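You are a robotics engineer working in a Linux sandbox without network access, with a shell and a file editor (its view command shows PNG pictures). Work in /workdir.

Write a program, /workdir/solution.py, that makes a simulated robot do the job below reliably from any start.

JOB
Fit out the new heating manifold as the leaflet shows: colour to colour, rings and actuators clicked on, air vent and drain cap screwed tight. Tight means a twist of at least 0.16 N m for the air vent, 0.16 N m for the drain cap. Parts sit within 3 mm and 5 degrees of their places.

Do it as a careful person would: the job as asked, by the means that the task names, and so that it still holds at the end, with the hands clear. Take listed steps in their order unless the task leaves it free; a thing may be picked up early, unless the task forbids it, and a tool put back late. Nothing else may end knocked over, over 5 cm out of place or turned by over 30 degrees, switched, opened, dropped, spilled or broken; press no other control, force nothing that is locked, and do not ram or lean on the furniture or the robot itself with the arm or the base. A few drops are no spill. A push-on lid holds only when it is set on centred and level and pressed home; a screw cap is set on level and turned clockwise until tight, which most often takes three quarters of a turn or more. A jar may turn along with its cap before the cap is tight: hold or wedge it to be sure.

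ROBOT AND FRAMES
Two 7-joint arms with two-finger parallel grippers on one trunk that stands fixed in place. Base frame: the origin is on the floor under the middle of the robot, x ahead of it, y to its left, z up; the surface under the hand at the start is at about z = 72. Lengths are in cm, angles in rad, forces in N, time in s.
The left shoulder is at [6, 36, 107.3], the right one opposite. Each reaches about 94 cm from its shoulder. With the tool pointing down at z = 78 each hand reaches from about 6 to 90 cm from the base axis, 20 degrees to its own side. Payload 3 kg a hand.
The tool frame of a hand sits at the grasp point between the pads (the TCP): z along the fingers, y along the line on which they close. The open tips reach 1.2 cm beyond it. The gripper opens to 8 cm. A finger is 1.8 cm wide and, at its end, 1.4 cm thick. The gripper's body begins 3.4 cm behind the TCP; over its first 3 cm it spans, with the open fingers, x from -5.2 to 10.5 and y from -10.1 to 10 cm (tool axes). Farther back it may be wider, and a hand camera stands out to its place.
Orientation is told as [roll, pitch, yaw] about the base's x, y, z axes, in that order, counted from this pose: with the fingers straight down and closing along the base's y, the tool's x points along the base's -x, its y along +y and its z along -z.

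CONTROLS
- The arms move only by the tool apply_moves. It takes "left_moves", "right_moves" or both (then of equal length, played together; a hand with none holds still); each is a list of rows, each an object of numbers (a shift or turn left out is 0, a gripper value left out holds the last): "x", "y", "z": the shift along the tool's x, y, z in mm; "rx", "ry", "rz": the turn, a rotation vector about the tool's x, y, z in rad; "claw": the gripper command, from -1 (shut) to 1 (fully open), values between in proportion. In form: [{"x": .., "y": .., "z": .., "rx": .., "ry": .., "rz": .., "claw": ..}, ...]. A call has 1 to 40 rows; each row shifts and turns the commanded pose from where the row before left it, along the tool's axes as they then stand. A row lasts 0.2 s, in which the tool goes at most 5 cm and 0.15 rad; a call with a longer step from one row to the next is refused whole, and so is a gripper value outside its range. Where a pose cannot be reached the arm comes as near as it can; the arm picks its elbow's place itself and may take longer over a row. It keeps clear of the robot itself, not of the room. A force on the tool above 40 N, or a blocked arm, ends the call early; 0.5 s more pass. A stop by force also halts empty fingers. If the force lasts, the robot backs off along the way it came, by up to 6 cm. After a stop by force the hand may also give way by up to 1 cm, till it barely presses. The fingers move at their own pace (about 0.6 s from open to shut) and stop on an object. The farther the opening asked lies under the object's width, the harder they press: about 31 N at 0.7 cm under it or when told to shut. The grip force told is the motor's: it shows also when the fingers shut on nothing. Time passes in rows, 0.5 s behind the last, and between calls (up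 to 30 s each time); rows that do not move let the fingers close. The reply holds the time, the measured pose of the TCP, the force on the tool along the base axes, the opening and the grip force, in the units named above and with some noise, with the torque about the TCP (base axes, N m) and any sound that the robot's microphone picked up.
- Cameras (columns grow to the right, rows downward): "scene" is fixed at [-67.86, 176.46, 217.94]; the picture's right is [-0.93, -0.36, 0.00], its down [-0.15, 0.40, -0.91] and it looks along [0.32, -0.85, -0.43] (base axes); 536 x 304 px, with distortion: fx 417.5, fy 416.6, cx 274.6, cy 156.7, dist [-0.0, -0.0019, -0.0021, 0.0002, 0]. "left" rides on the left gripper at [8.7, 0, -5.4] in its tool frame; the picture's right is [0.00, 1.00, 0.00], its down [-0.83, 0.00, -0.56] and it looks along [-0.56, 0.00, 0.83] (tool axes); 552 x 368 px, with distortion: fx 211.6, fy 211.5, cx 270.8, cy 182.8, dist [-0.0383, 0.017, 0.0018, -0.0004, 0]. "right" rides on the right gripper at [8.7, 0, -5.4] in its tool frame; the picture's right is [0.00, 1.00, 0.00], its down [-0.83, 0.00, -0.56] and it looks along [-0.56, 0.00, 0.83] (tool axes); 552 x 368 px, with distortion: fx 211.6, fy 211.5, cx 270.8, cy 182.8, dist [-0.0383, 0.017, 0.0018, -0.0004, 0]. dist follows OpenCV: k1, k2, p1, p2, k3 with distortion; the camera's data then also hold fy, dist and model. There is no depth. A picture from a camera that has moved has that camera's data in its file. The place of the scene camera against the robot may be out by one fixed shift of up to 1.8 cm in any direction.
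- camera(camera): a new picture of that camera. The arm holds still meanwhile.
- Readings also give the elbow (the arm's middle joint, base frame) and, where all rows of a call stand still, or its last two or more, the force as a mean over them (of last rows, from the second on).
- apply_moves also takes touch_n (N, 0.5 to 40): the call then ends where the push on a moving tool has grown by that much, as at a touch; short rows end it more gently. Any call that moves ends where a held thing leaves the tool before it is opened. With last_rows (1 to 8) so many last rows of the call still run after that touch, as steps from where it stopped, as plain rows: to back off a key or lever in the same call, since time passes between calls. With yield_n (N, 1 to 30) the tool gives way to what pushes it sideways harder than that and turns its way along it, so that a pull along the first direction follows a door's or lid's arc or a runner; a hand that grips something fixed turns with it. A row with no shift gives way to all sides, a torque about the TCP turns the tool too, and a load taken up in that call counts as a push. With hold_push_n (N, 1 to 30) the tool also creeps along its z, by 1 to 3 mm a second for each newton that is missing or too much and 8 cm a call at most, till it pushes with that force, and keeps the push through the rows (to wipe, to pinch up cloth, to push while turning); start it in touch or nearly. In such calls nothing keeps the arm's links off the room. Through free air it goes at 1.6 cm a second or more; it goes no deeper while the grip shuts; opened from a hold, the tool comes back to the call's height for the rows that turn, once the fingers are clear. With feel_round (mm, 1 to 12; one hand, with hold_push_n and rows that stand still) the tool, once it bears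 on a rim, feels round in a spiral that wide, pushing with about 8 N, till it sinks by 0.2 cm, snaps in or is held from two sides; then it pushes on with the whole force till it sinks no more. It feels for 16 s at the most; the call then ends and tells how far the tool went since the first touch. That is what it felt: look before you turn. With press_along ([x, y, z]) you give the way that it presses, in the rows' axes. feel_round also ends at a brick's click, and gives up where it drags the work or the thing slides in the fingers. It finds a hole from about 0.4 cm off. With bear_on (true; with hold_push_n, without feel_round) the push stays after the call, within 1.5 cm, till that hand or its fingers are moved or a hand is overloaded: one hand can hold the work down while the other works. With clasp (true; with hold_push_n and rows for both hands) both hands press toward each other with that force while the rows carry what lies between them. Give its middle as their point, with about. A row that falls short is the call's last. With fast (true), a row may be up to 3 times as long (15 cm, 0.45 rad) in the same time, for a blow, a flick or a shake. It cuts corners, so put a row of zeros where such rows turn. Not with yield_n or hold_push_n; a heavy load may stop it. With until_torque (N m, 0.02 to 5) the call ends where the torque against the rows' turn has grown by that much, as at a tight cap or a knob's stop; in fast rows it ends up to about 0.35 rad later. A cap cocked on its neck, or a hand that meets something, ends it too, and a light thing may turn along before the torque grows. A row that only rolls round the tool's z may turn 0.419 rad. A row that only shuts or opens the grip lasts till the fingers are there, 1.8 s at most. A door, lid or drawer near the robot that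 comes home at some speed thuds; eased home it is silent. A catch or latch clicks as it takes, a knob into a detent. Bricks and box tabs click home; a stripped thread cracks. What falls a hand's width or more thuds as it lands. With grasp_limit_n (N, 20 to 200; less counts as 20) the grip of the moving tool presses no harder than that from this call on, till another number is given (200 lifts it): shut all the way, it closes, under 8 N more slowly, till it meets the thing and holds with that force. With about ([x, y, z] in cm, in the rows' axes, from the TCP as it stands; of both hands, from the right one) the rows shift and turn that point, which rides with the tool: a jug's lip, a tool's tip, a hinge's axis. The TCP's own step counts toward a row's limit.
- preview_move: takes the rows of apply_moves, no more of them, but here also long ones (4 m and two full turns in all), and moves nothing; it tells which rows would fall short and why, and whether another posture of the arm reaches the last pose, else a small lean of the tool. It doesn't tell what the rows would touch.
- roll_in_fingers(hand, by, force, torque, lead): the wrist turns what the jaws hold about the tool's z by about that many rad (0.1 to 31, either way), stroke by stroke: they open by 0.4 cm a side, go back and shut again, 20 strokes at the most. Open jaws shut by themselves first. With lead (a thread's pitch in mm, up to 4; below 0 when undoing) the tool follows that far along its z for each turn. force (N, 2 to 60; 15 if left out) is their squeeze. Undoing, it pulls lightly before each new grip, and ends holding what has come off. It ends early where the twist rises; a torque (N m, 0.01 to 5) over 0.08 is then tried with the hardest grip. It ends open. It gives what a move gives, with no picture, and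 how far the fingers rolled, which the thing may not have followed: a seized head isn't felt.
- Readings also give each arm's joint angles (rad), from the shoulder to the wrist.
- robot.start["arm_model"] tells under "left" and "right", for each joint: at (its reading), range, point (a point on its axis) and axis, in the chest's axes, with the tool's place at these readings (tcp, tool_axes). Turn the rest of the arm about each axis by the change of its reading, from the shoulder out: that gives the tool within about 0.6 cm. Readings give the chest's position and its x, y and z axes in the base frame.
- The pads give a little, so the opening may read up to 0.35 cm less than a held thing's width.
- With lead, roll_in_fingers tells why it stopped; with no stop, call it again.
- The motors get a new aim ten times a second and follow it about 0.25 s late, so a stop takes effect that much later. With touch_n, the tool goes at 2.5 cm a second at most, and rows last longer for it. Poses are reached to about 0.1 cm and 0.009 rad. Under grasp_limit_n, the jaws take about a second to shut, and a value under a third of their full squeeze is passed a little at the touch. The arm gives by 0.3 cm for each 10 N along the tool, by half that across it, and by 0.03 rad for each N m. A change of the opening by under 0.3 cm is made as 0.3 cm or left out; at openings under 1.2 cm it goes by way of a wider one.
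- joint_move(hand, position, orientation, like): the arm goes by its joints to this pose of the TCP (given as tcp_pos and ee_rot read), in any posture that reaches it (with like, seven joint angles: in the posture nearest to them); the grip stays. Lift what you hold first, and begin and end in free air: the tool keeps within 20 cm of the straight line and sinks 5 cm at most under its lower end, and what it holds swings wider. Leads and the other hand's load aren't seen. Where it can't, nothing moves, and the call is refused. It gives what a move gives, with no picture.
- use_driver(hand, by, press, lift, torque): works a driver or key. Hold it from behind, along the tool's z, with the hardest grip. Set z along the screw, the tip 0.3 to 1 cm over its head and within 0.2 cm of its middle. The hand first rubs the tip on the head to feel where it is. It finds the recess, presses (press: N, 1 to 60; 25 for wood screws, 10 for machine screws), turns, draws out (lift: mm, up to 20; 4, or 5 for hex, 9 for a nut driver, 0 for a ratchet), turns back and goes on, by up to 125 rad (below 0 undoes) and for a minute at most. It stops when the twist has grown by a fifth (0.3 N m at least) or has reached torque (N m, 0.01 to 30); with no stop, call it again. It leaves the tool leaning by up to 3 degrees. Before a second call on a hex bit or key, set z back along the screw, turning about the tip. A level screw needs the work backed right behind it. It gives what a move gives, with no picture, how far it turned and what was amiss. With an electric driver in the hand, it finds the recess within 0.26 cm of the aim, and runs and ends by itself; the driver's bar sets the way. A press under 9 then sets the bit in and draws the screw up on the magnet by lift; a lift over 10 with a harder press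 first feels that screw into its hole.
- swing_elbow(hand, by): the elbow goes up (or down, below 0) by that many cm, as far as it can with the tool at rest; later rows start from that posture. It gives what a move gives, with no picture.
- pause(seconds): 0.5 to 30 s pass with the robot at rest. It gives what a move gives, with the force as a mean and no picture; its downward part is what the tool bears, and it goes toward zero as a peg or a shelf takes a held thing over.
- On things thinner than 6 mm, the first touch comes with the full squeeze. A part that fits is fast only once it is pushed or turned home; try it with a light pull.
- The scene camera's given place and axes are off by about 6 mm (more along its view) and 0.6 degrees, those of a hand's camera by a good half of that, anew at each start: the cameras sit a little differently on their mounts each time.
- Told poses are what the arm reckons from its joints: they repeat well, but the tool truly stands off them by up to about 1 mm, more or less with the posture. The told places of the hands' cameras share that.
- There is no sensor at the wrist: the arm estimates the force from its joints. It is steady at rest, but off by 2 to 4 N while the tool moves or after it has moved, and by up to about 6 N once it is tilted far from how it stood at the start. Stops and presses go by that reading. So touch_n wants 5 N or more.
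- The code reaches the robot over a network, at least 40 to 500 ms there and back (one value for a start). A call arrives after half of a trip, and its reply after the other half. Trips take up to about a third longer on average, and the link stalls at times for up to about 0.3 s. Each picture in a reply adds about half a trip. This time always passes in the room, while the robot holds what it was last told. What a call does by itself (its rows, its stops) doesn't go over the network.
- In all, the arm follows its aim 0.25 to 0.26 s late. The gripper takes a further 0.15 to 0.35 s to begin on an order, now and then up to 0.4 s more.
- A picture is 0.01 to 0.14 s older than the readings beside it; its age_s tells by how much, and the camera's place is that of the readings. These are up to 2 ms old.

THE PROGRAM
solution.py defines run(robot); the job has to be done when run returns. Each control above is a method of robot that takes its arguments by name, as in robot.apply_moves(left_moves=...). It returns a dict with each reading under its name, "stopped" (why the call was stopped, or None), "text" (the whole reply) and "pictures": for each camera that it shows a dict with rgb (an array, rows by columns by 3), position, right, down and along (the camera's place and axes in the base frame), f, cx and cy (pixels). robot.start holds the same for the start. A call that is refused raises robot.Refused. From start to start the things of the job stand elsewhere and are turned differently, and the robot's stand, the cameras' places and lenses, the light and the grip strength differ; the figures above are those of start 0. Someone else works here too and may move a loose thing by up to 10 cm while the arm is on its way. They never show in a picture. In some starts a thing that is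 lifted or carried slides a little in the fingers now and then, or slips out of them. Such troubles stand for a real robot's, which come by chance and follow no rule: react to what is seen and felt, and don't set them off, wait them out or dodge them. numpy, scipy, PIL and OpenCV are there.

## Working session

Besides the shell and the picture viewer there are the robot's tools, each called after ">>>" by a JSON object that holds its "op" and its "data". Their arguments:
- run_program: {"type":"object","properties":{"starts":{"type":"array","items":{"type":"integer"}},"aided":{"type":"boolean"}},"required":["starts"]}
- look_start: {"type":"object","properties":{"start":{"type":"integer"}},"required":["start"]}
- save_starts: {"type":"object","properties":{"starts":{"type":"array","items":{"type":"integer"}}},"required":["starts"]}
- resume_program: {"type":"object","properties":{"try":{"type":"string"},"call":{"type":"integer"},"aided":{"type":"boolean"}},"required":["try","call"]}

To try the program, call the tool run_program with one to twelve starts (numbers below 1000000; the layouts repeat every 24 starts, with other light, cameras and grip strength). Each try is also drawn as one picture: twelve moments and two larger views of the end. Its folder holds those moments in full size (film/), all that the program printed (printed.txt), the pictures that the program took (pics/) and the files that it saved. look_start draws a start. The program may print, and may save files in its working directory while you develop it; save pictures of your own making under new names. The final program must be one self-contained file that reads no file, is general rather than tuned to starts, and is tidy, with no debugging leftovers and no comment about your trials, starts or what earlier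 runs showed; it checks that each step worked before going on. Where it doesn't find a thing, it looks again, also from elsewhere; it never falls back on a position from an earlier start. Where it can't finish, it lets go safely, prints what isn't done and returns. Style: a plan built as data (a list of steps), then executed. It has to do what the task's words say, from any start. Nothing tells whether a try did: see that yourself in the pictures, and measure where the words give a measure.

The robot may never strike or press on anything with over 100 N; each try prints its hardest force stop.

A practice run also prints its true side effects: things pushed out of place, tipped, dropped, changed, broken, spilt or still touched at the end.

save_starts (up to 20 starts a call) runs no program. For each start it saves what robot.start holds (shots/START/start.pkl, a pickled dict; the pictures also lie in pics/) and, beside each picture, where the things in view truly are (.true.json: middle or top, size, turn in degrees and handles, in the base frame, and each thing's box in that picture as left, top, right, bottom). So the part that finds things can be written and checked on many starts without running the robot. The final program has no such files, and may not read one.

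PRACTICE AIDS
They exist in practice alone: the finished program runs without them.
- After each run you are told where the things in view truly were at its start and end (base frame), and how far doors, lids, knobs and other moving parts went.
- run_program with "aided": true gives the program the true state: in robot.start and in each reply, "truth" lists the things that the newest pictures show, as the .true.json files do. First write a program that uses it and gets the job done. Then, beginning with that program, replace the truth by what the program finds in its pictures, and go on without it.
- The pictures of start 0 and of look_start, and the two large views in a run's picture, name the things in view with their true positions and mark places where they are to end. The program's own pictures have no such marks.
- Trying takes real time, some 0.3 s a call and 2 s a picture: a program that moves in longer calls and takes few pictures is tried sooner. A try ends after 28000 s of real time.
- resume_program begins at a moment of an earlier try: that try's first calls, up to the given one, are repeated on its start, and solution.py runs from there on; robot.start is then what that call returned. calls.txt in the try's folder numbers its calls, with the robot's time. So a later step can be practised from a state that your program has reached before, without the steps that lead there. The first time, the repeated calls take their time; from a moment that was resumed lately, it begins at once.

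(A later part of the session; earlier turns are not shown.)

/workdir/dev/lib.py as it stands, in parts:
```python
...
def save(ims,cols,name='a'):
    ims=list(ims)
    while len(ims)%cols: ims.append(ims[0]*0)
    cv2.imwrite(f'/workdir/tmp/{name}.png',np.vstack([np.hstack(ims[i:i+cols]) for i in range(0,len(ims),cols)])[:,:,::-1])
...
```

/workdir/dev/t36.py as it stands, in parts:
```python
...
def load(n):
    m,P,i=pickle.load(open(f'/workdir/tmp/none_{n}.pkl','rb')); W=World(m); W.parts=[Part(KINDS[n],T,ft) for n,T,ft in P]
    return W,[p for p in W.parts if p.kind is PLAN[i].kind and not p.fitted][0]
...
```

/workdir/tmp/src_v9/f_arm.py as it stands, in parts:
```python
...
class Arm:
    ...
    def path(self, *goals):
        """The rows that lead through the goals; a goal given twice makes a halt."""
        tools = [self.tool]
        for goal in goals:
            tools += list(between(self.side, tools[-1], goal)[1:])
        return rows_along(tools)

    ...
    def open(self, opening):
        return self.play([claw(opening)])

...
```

View /workdir/tmp/ends041.png

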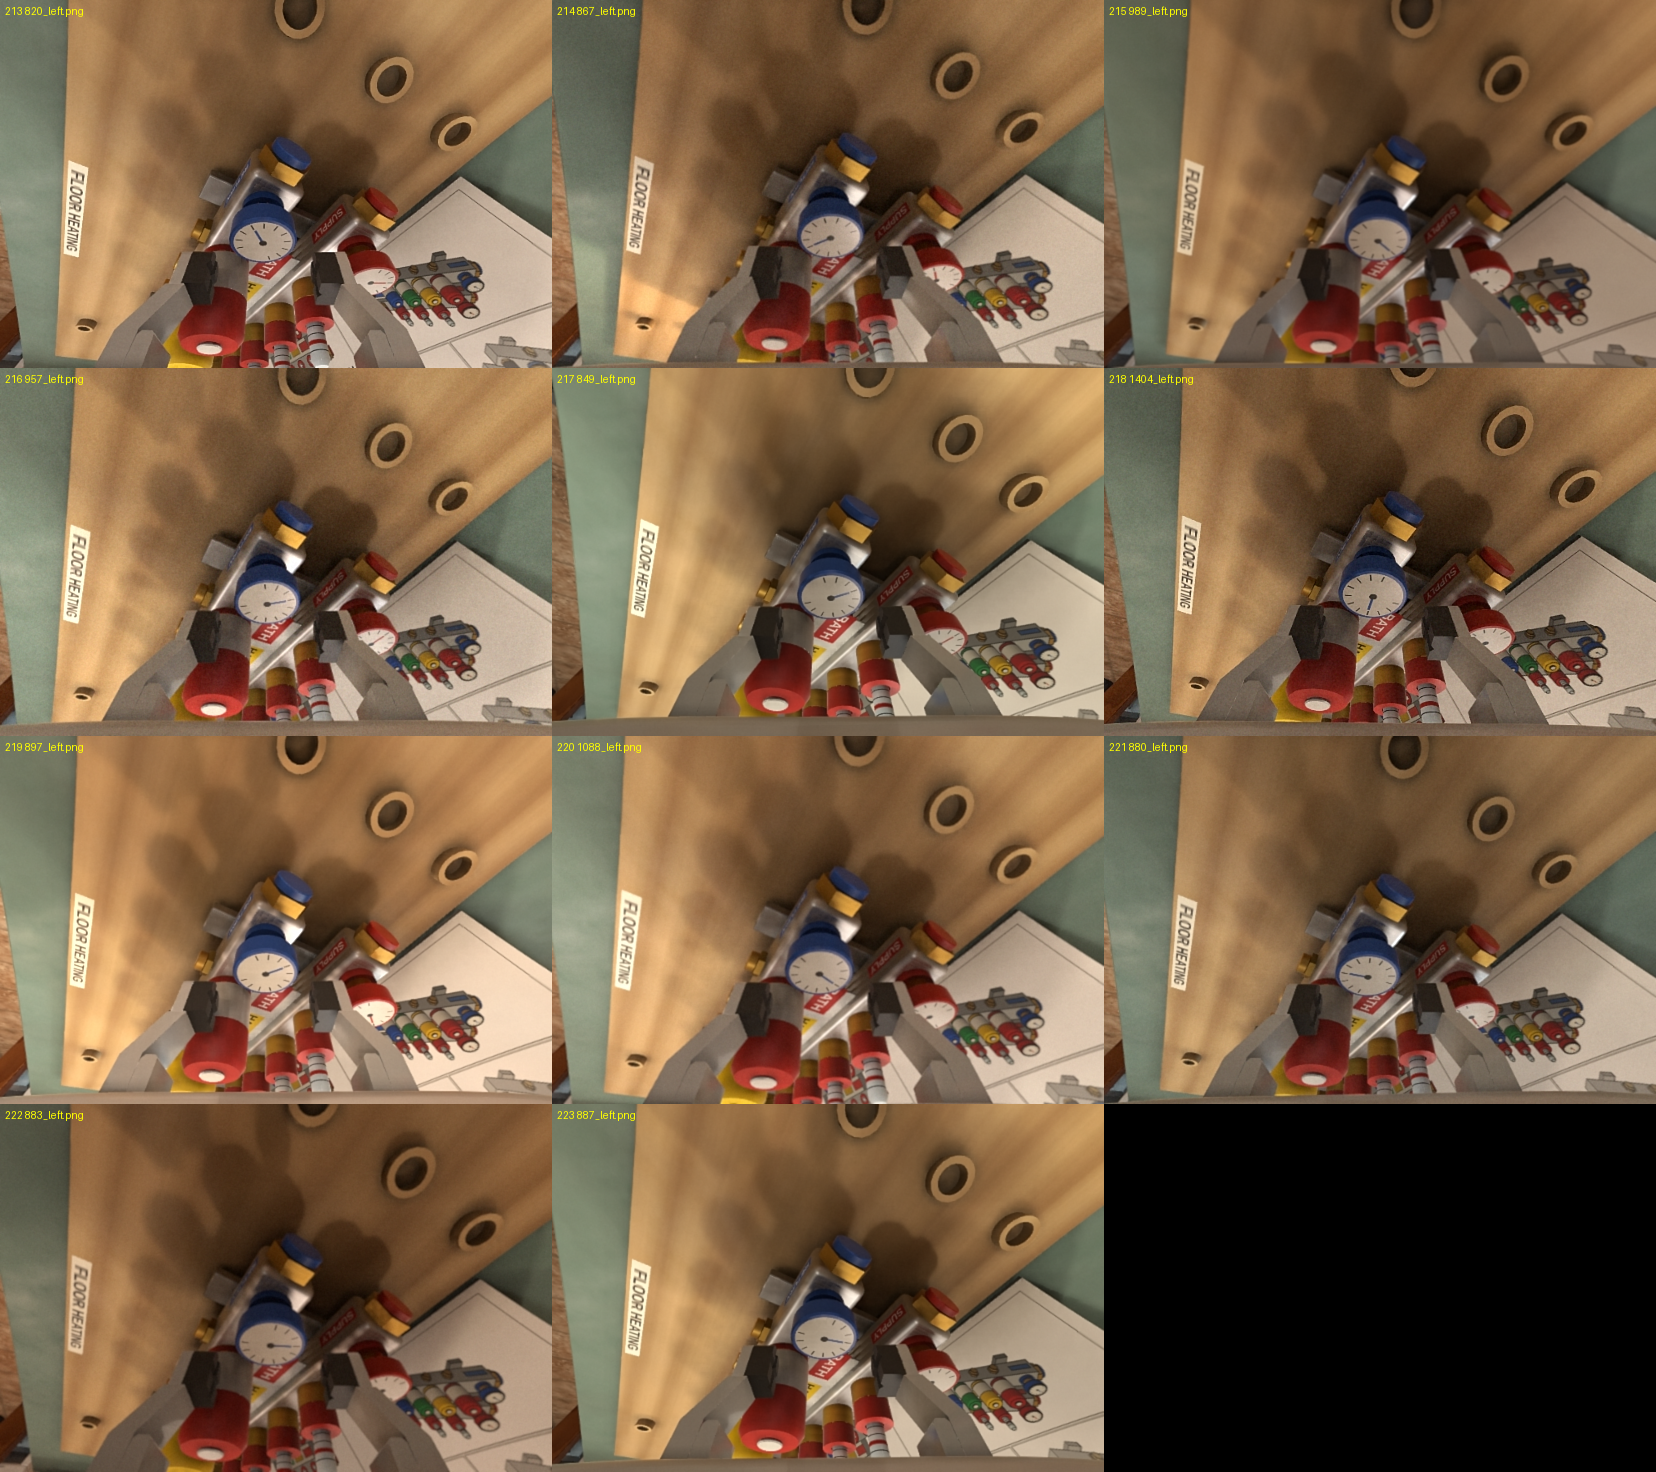

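```bash
cd /workdir && python3 - <<'EOF'
import glob,os,json
from PIL import Image, ImageDraw
num=lambda f:int(os.path.basename(f).split('_')[0])
tiles=[]
for s in (214,218,219,220):
    fs=sorted(glob.glob(f'runs/041_start{s}/pics/*_right.png'),key=num)
    for f in (fs[-4],fs[-1]):
        im=Image.open(f).convert('RGB'); ImageDraw.Draw(im).text((5,5),f'{s} {os.path.basename(f)}',fill=(255,255,0)); tiles.append(im)
W,H=tiles[0].size
out=Image.new('RGB',(W*2,H*4))
for i,t in enumerate(tiles): out.paste(t,((i%2)*W,(i//2)*H))
out.save('tmp/ends041b.png')
fs=sorted(glob.glob('runs/041_start212/pics/*.png'),key=num)
for f in fs[-152:-136]:
    d=json.load(open(f[:-3]+'json')); print(os.path.basename(f), [round(x,1) for x in d['position']], [round(x,2) for x in d['along']])
EOF
```

```text
702_left.png [59.9, 35.2, 85.9] [0.3, -0.48, -0.82]
710_left.png [72.4, 10.3, 88.4] [0.14, -0.54, -0.83]
730_left.png [72.3, 10.4, 87.7] [0.15, -0.56, -0.82]
733_left.png [81.5, 30.8, 81.3] [0.9, -0.04, -0.44]
737_left.png [61.3, 37.6, 77.7] [0.87, -0.25, -0.43]
743_left.png [64.9, 41.7, 85.0] [0.46, -0.49, -0.74]
753_left.png [72.2, 6.0, 87.6] [0.17, -0.64, -0.75]
772_left.png [72.0, 6.1, 86.5] [0.18, -0.65, -0.74]
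777_right.png [70.0, -38.2, 82.7] [0.66, 0.52, -0.55]
788_right.png [69.7, 3.0, 87.9] [0.42, 0.72, -0.55]
803_right.png [69.5, 2.9, 87.1] [0.42, 0.72, -0.56]
808_left.png [66.4, -2.9, 91.6] [0.27, 0.15, -0.95]
817_left.png [57.5, 5.9, 97.4] [0.56, -0.01, -0.83]
819_left.png [65.8, 21.5, 93.1] [0.47, -0.58, -0.66]
821_left.png [67.5, 2.2, 96.9] [0.24, 0.3, -0.92]
823_left.png [55.4, 30.0, 97.3] [0.56, -0.0, -0.83]
```

View /workdir/tmp/ends041b.png

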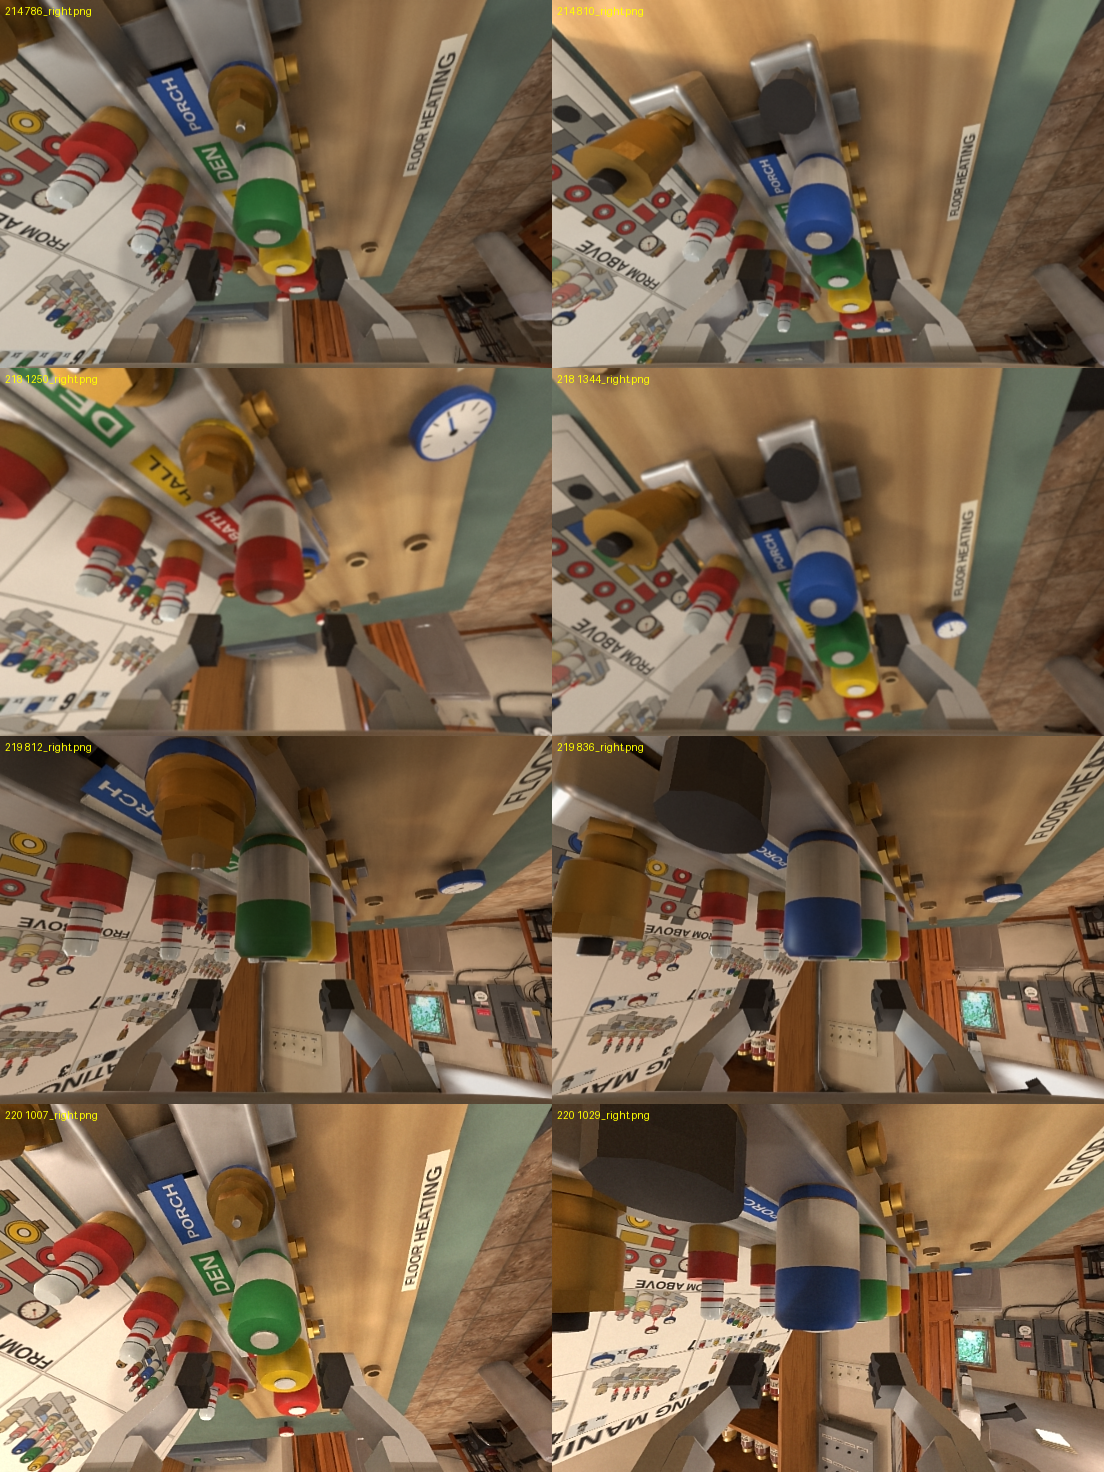

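```bash
cd /workdir && python3 - <<'EOF'
from PIL import Image, ImageDraw
fs=['808_left','817_left','819_left','821_left']
out=Image.new('RGB',(1104,736))
for i,f in enumerate(fs):
    im=Image.open(f'runs/041_start212/pics/{f}.png').convert('RGB'); ImageDraw.Draw(im).text((5,5),f,fill=(255,255,0)); out.paste(im,((i%2)*552,(i//2)*368))
out.save('tmp/drop212.png')
EOF
awk '$4=="camera"{n++; print n, $0}' runs/041_start212/calls.txt | tail -142 | head -8; grep -n "def levels" -A16 solution.py; grep -n "def spots" -A16 solution.py
```

```text
110 749 1302.4 s camera
111 754 1316.6 s camera
112 762 1334.5 s camera
113 764 1337.5 s camera
114 766 1342.1 s camera
115 768 1345.0 s camera
116 770 1347.4 s camera
117 772 1351.0 s camera
977:    def levels(self, side, tools, openings, held):
978-        """The heights at which tool poses along a way pass well over everything, without steep ramps or dips.
979-
980-        A part is carried low, so that it would not fall far; an empty hand also clears parts that are out of sight."""
981-        points = np.concatenate([arm_points(side, tools, opening) for opening in openings], 1)
982-        floor = BOARD_TOP + (1.2 if held else METER.height)
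983-        if held:
984-            load = skin(placed(held.solids, np.linalg.inv(tools[0])), 0.8)
985-            points = np.concatenate([points, load @ tools[:, :3, :3].swapaxes(1, 2) + tools[:, None, :3, 3]], 1)
986-        safe = tools[:, 2, 3] + depth(points, np.maximum(widened(self.heights((held,))[-1], 0.75), floor))[0] + 0.8
987-        apart = np.linalg.norm(tools[:, None, :2, 3] - tools[:, :2, 3], axis=-1)
988-        ramped = (safe - 0.8 * np.maximum(apart - 3, 0)).max(1)
989-        return np.minimum(np.maximum.accumulate(ramped), np.maximum.accumulate(ramped[::-1])[::-1]), safe[-1]
990-
991-    def rim(self, part, seat):
992-        """How high over the seat the part's foot has to be to clear what it is to slide into or over."""
993-        return depth(seat[None, :3, 3], self.heights((part,))[-1])[0]
1008:    def spots(self, part, middle):
1009-        """Free places on a stretch of the board with the cost of their flaws: little room, or the table's edge near."""
1010-        others = join([placed(MANIFOLD, self.world.manifold), placed(HOLDERS, self.world.board)]
1011-                      + [other.solids for other in self.world.parts if other is not part])
1012-        x, y = (axis.ravel() for axis in np.meshgrid(np.arange(-15.5, -8 if abs(middle) < 20 else 0), np.arange(-3, 4, 1.5)))
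1013-        points = within(self.world.board, np.c_[x, y + middle, 0 * x])
1014-        room = gap(others, points + UP) - max(part.kind.radius, part.kind.height / 2)
1015-        costs = np.maximum(3 - room, 0) + 0.3 * np.maximum(-7.5 - x, 0) + 0.03 * x + 0.01 * abs(y)
1016-        costs[room < 1] = np.inf
1017-        while costs.min() < np.inf:
1018-            best = points[costs.argmin()]
1019-            yield best, costs.min()
1020-            costs[np.linalg.norm(points - best, axis=1) < 3.5] = np.inf
1021-
1022-    def set_down(self, side, part, grips, picks, rest):
1023-        """For each stretch of the board, a transfer that leaves the part there in the given way."""
1024-        kind, transfers = part.kind, []
```

View /workdir/tmp/drop212.png

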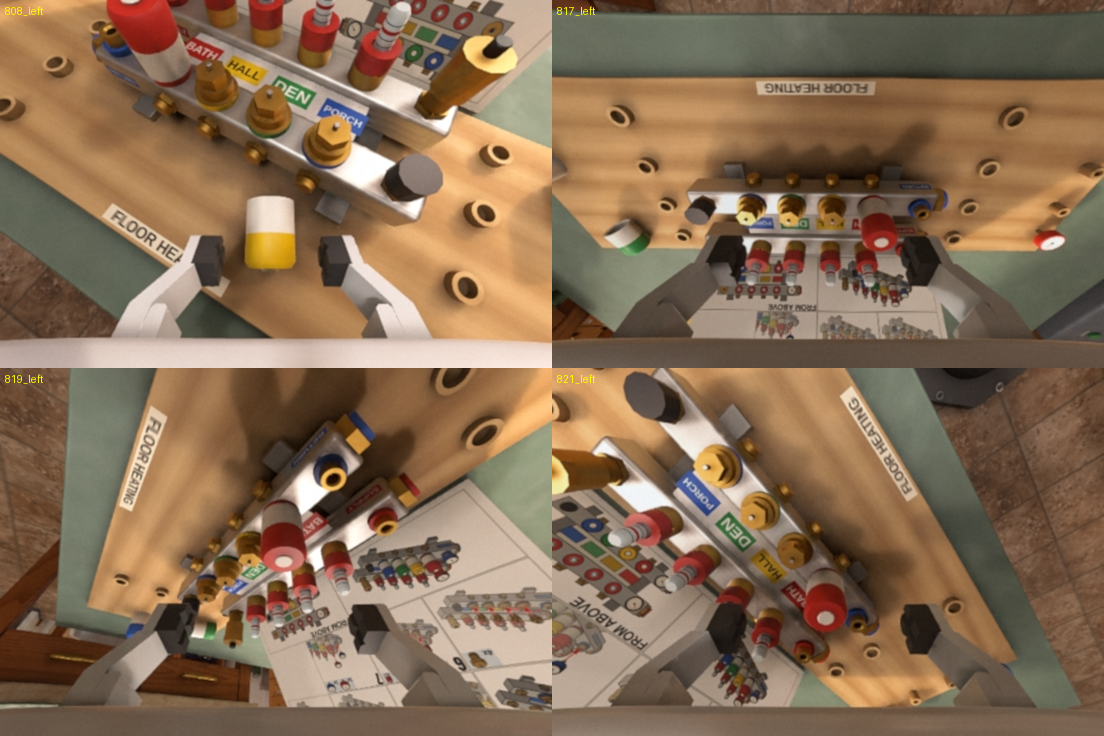

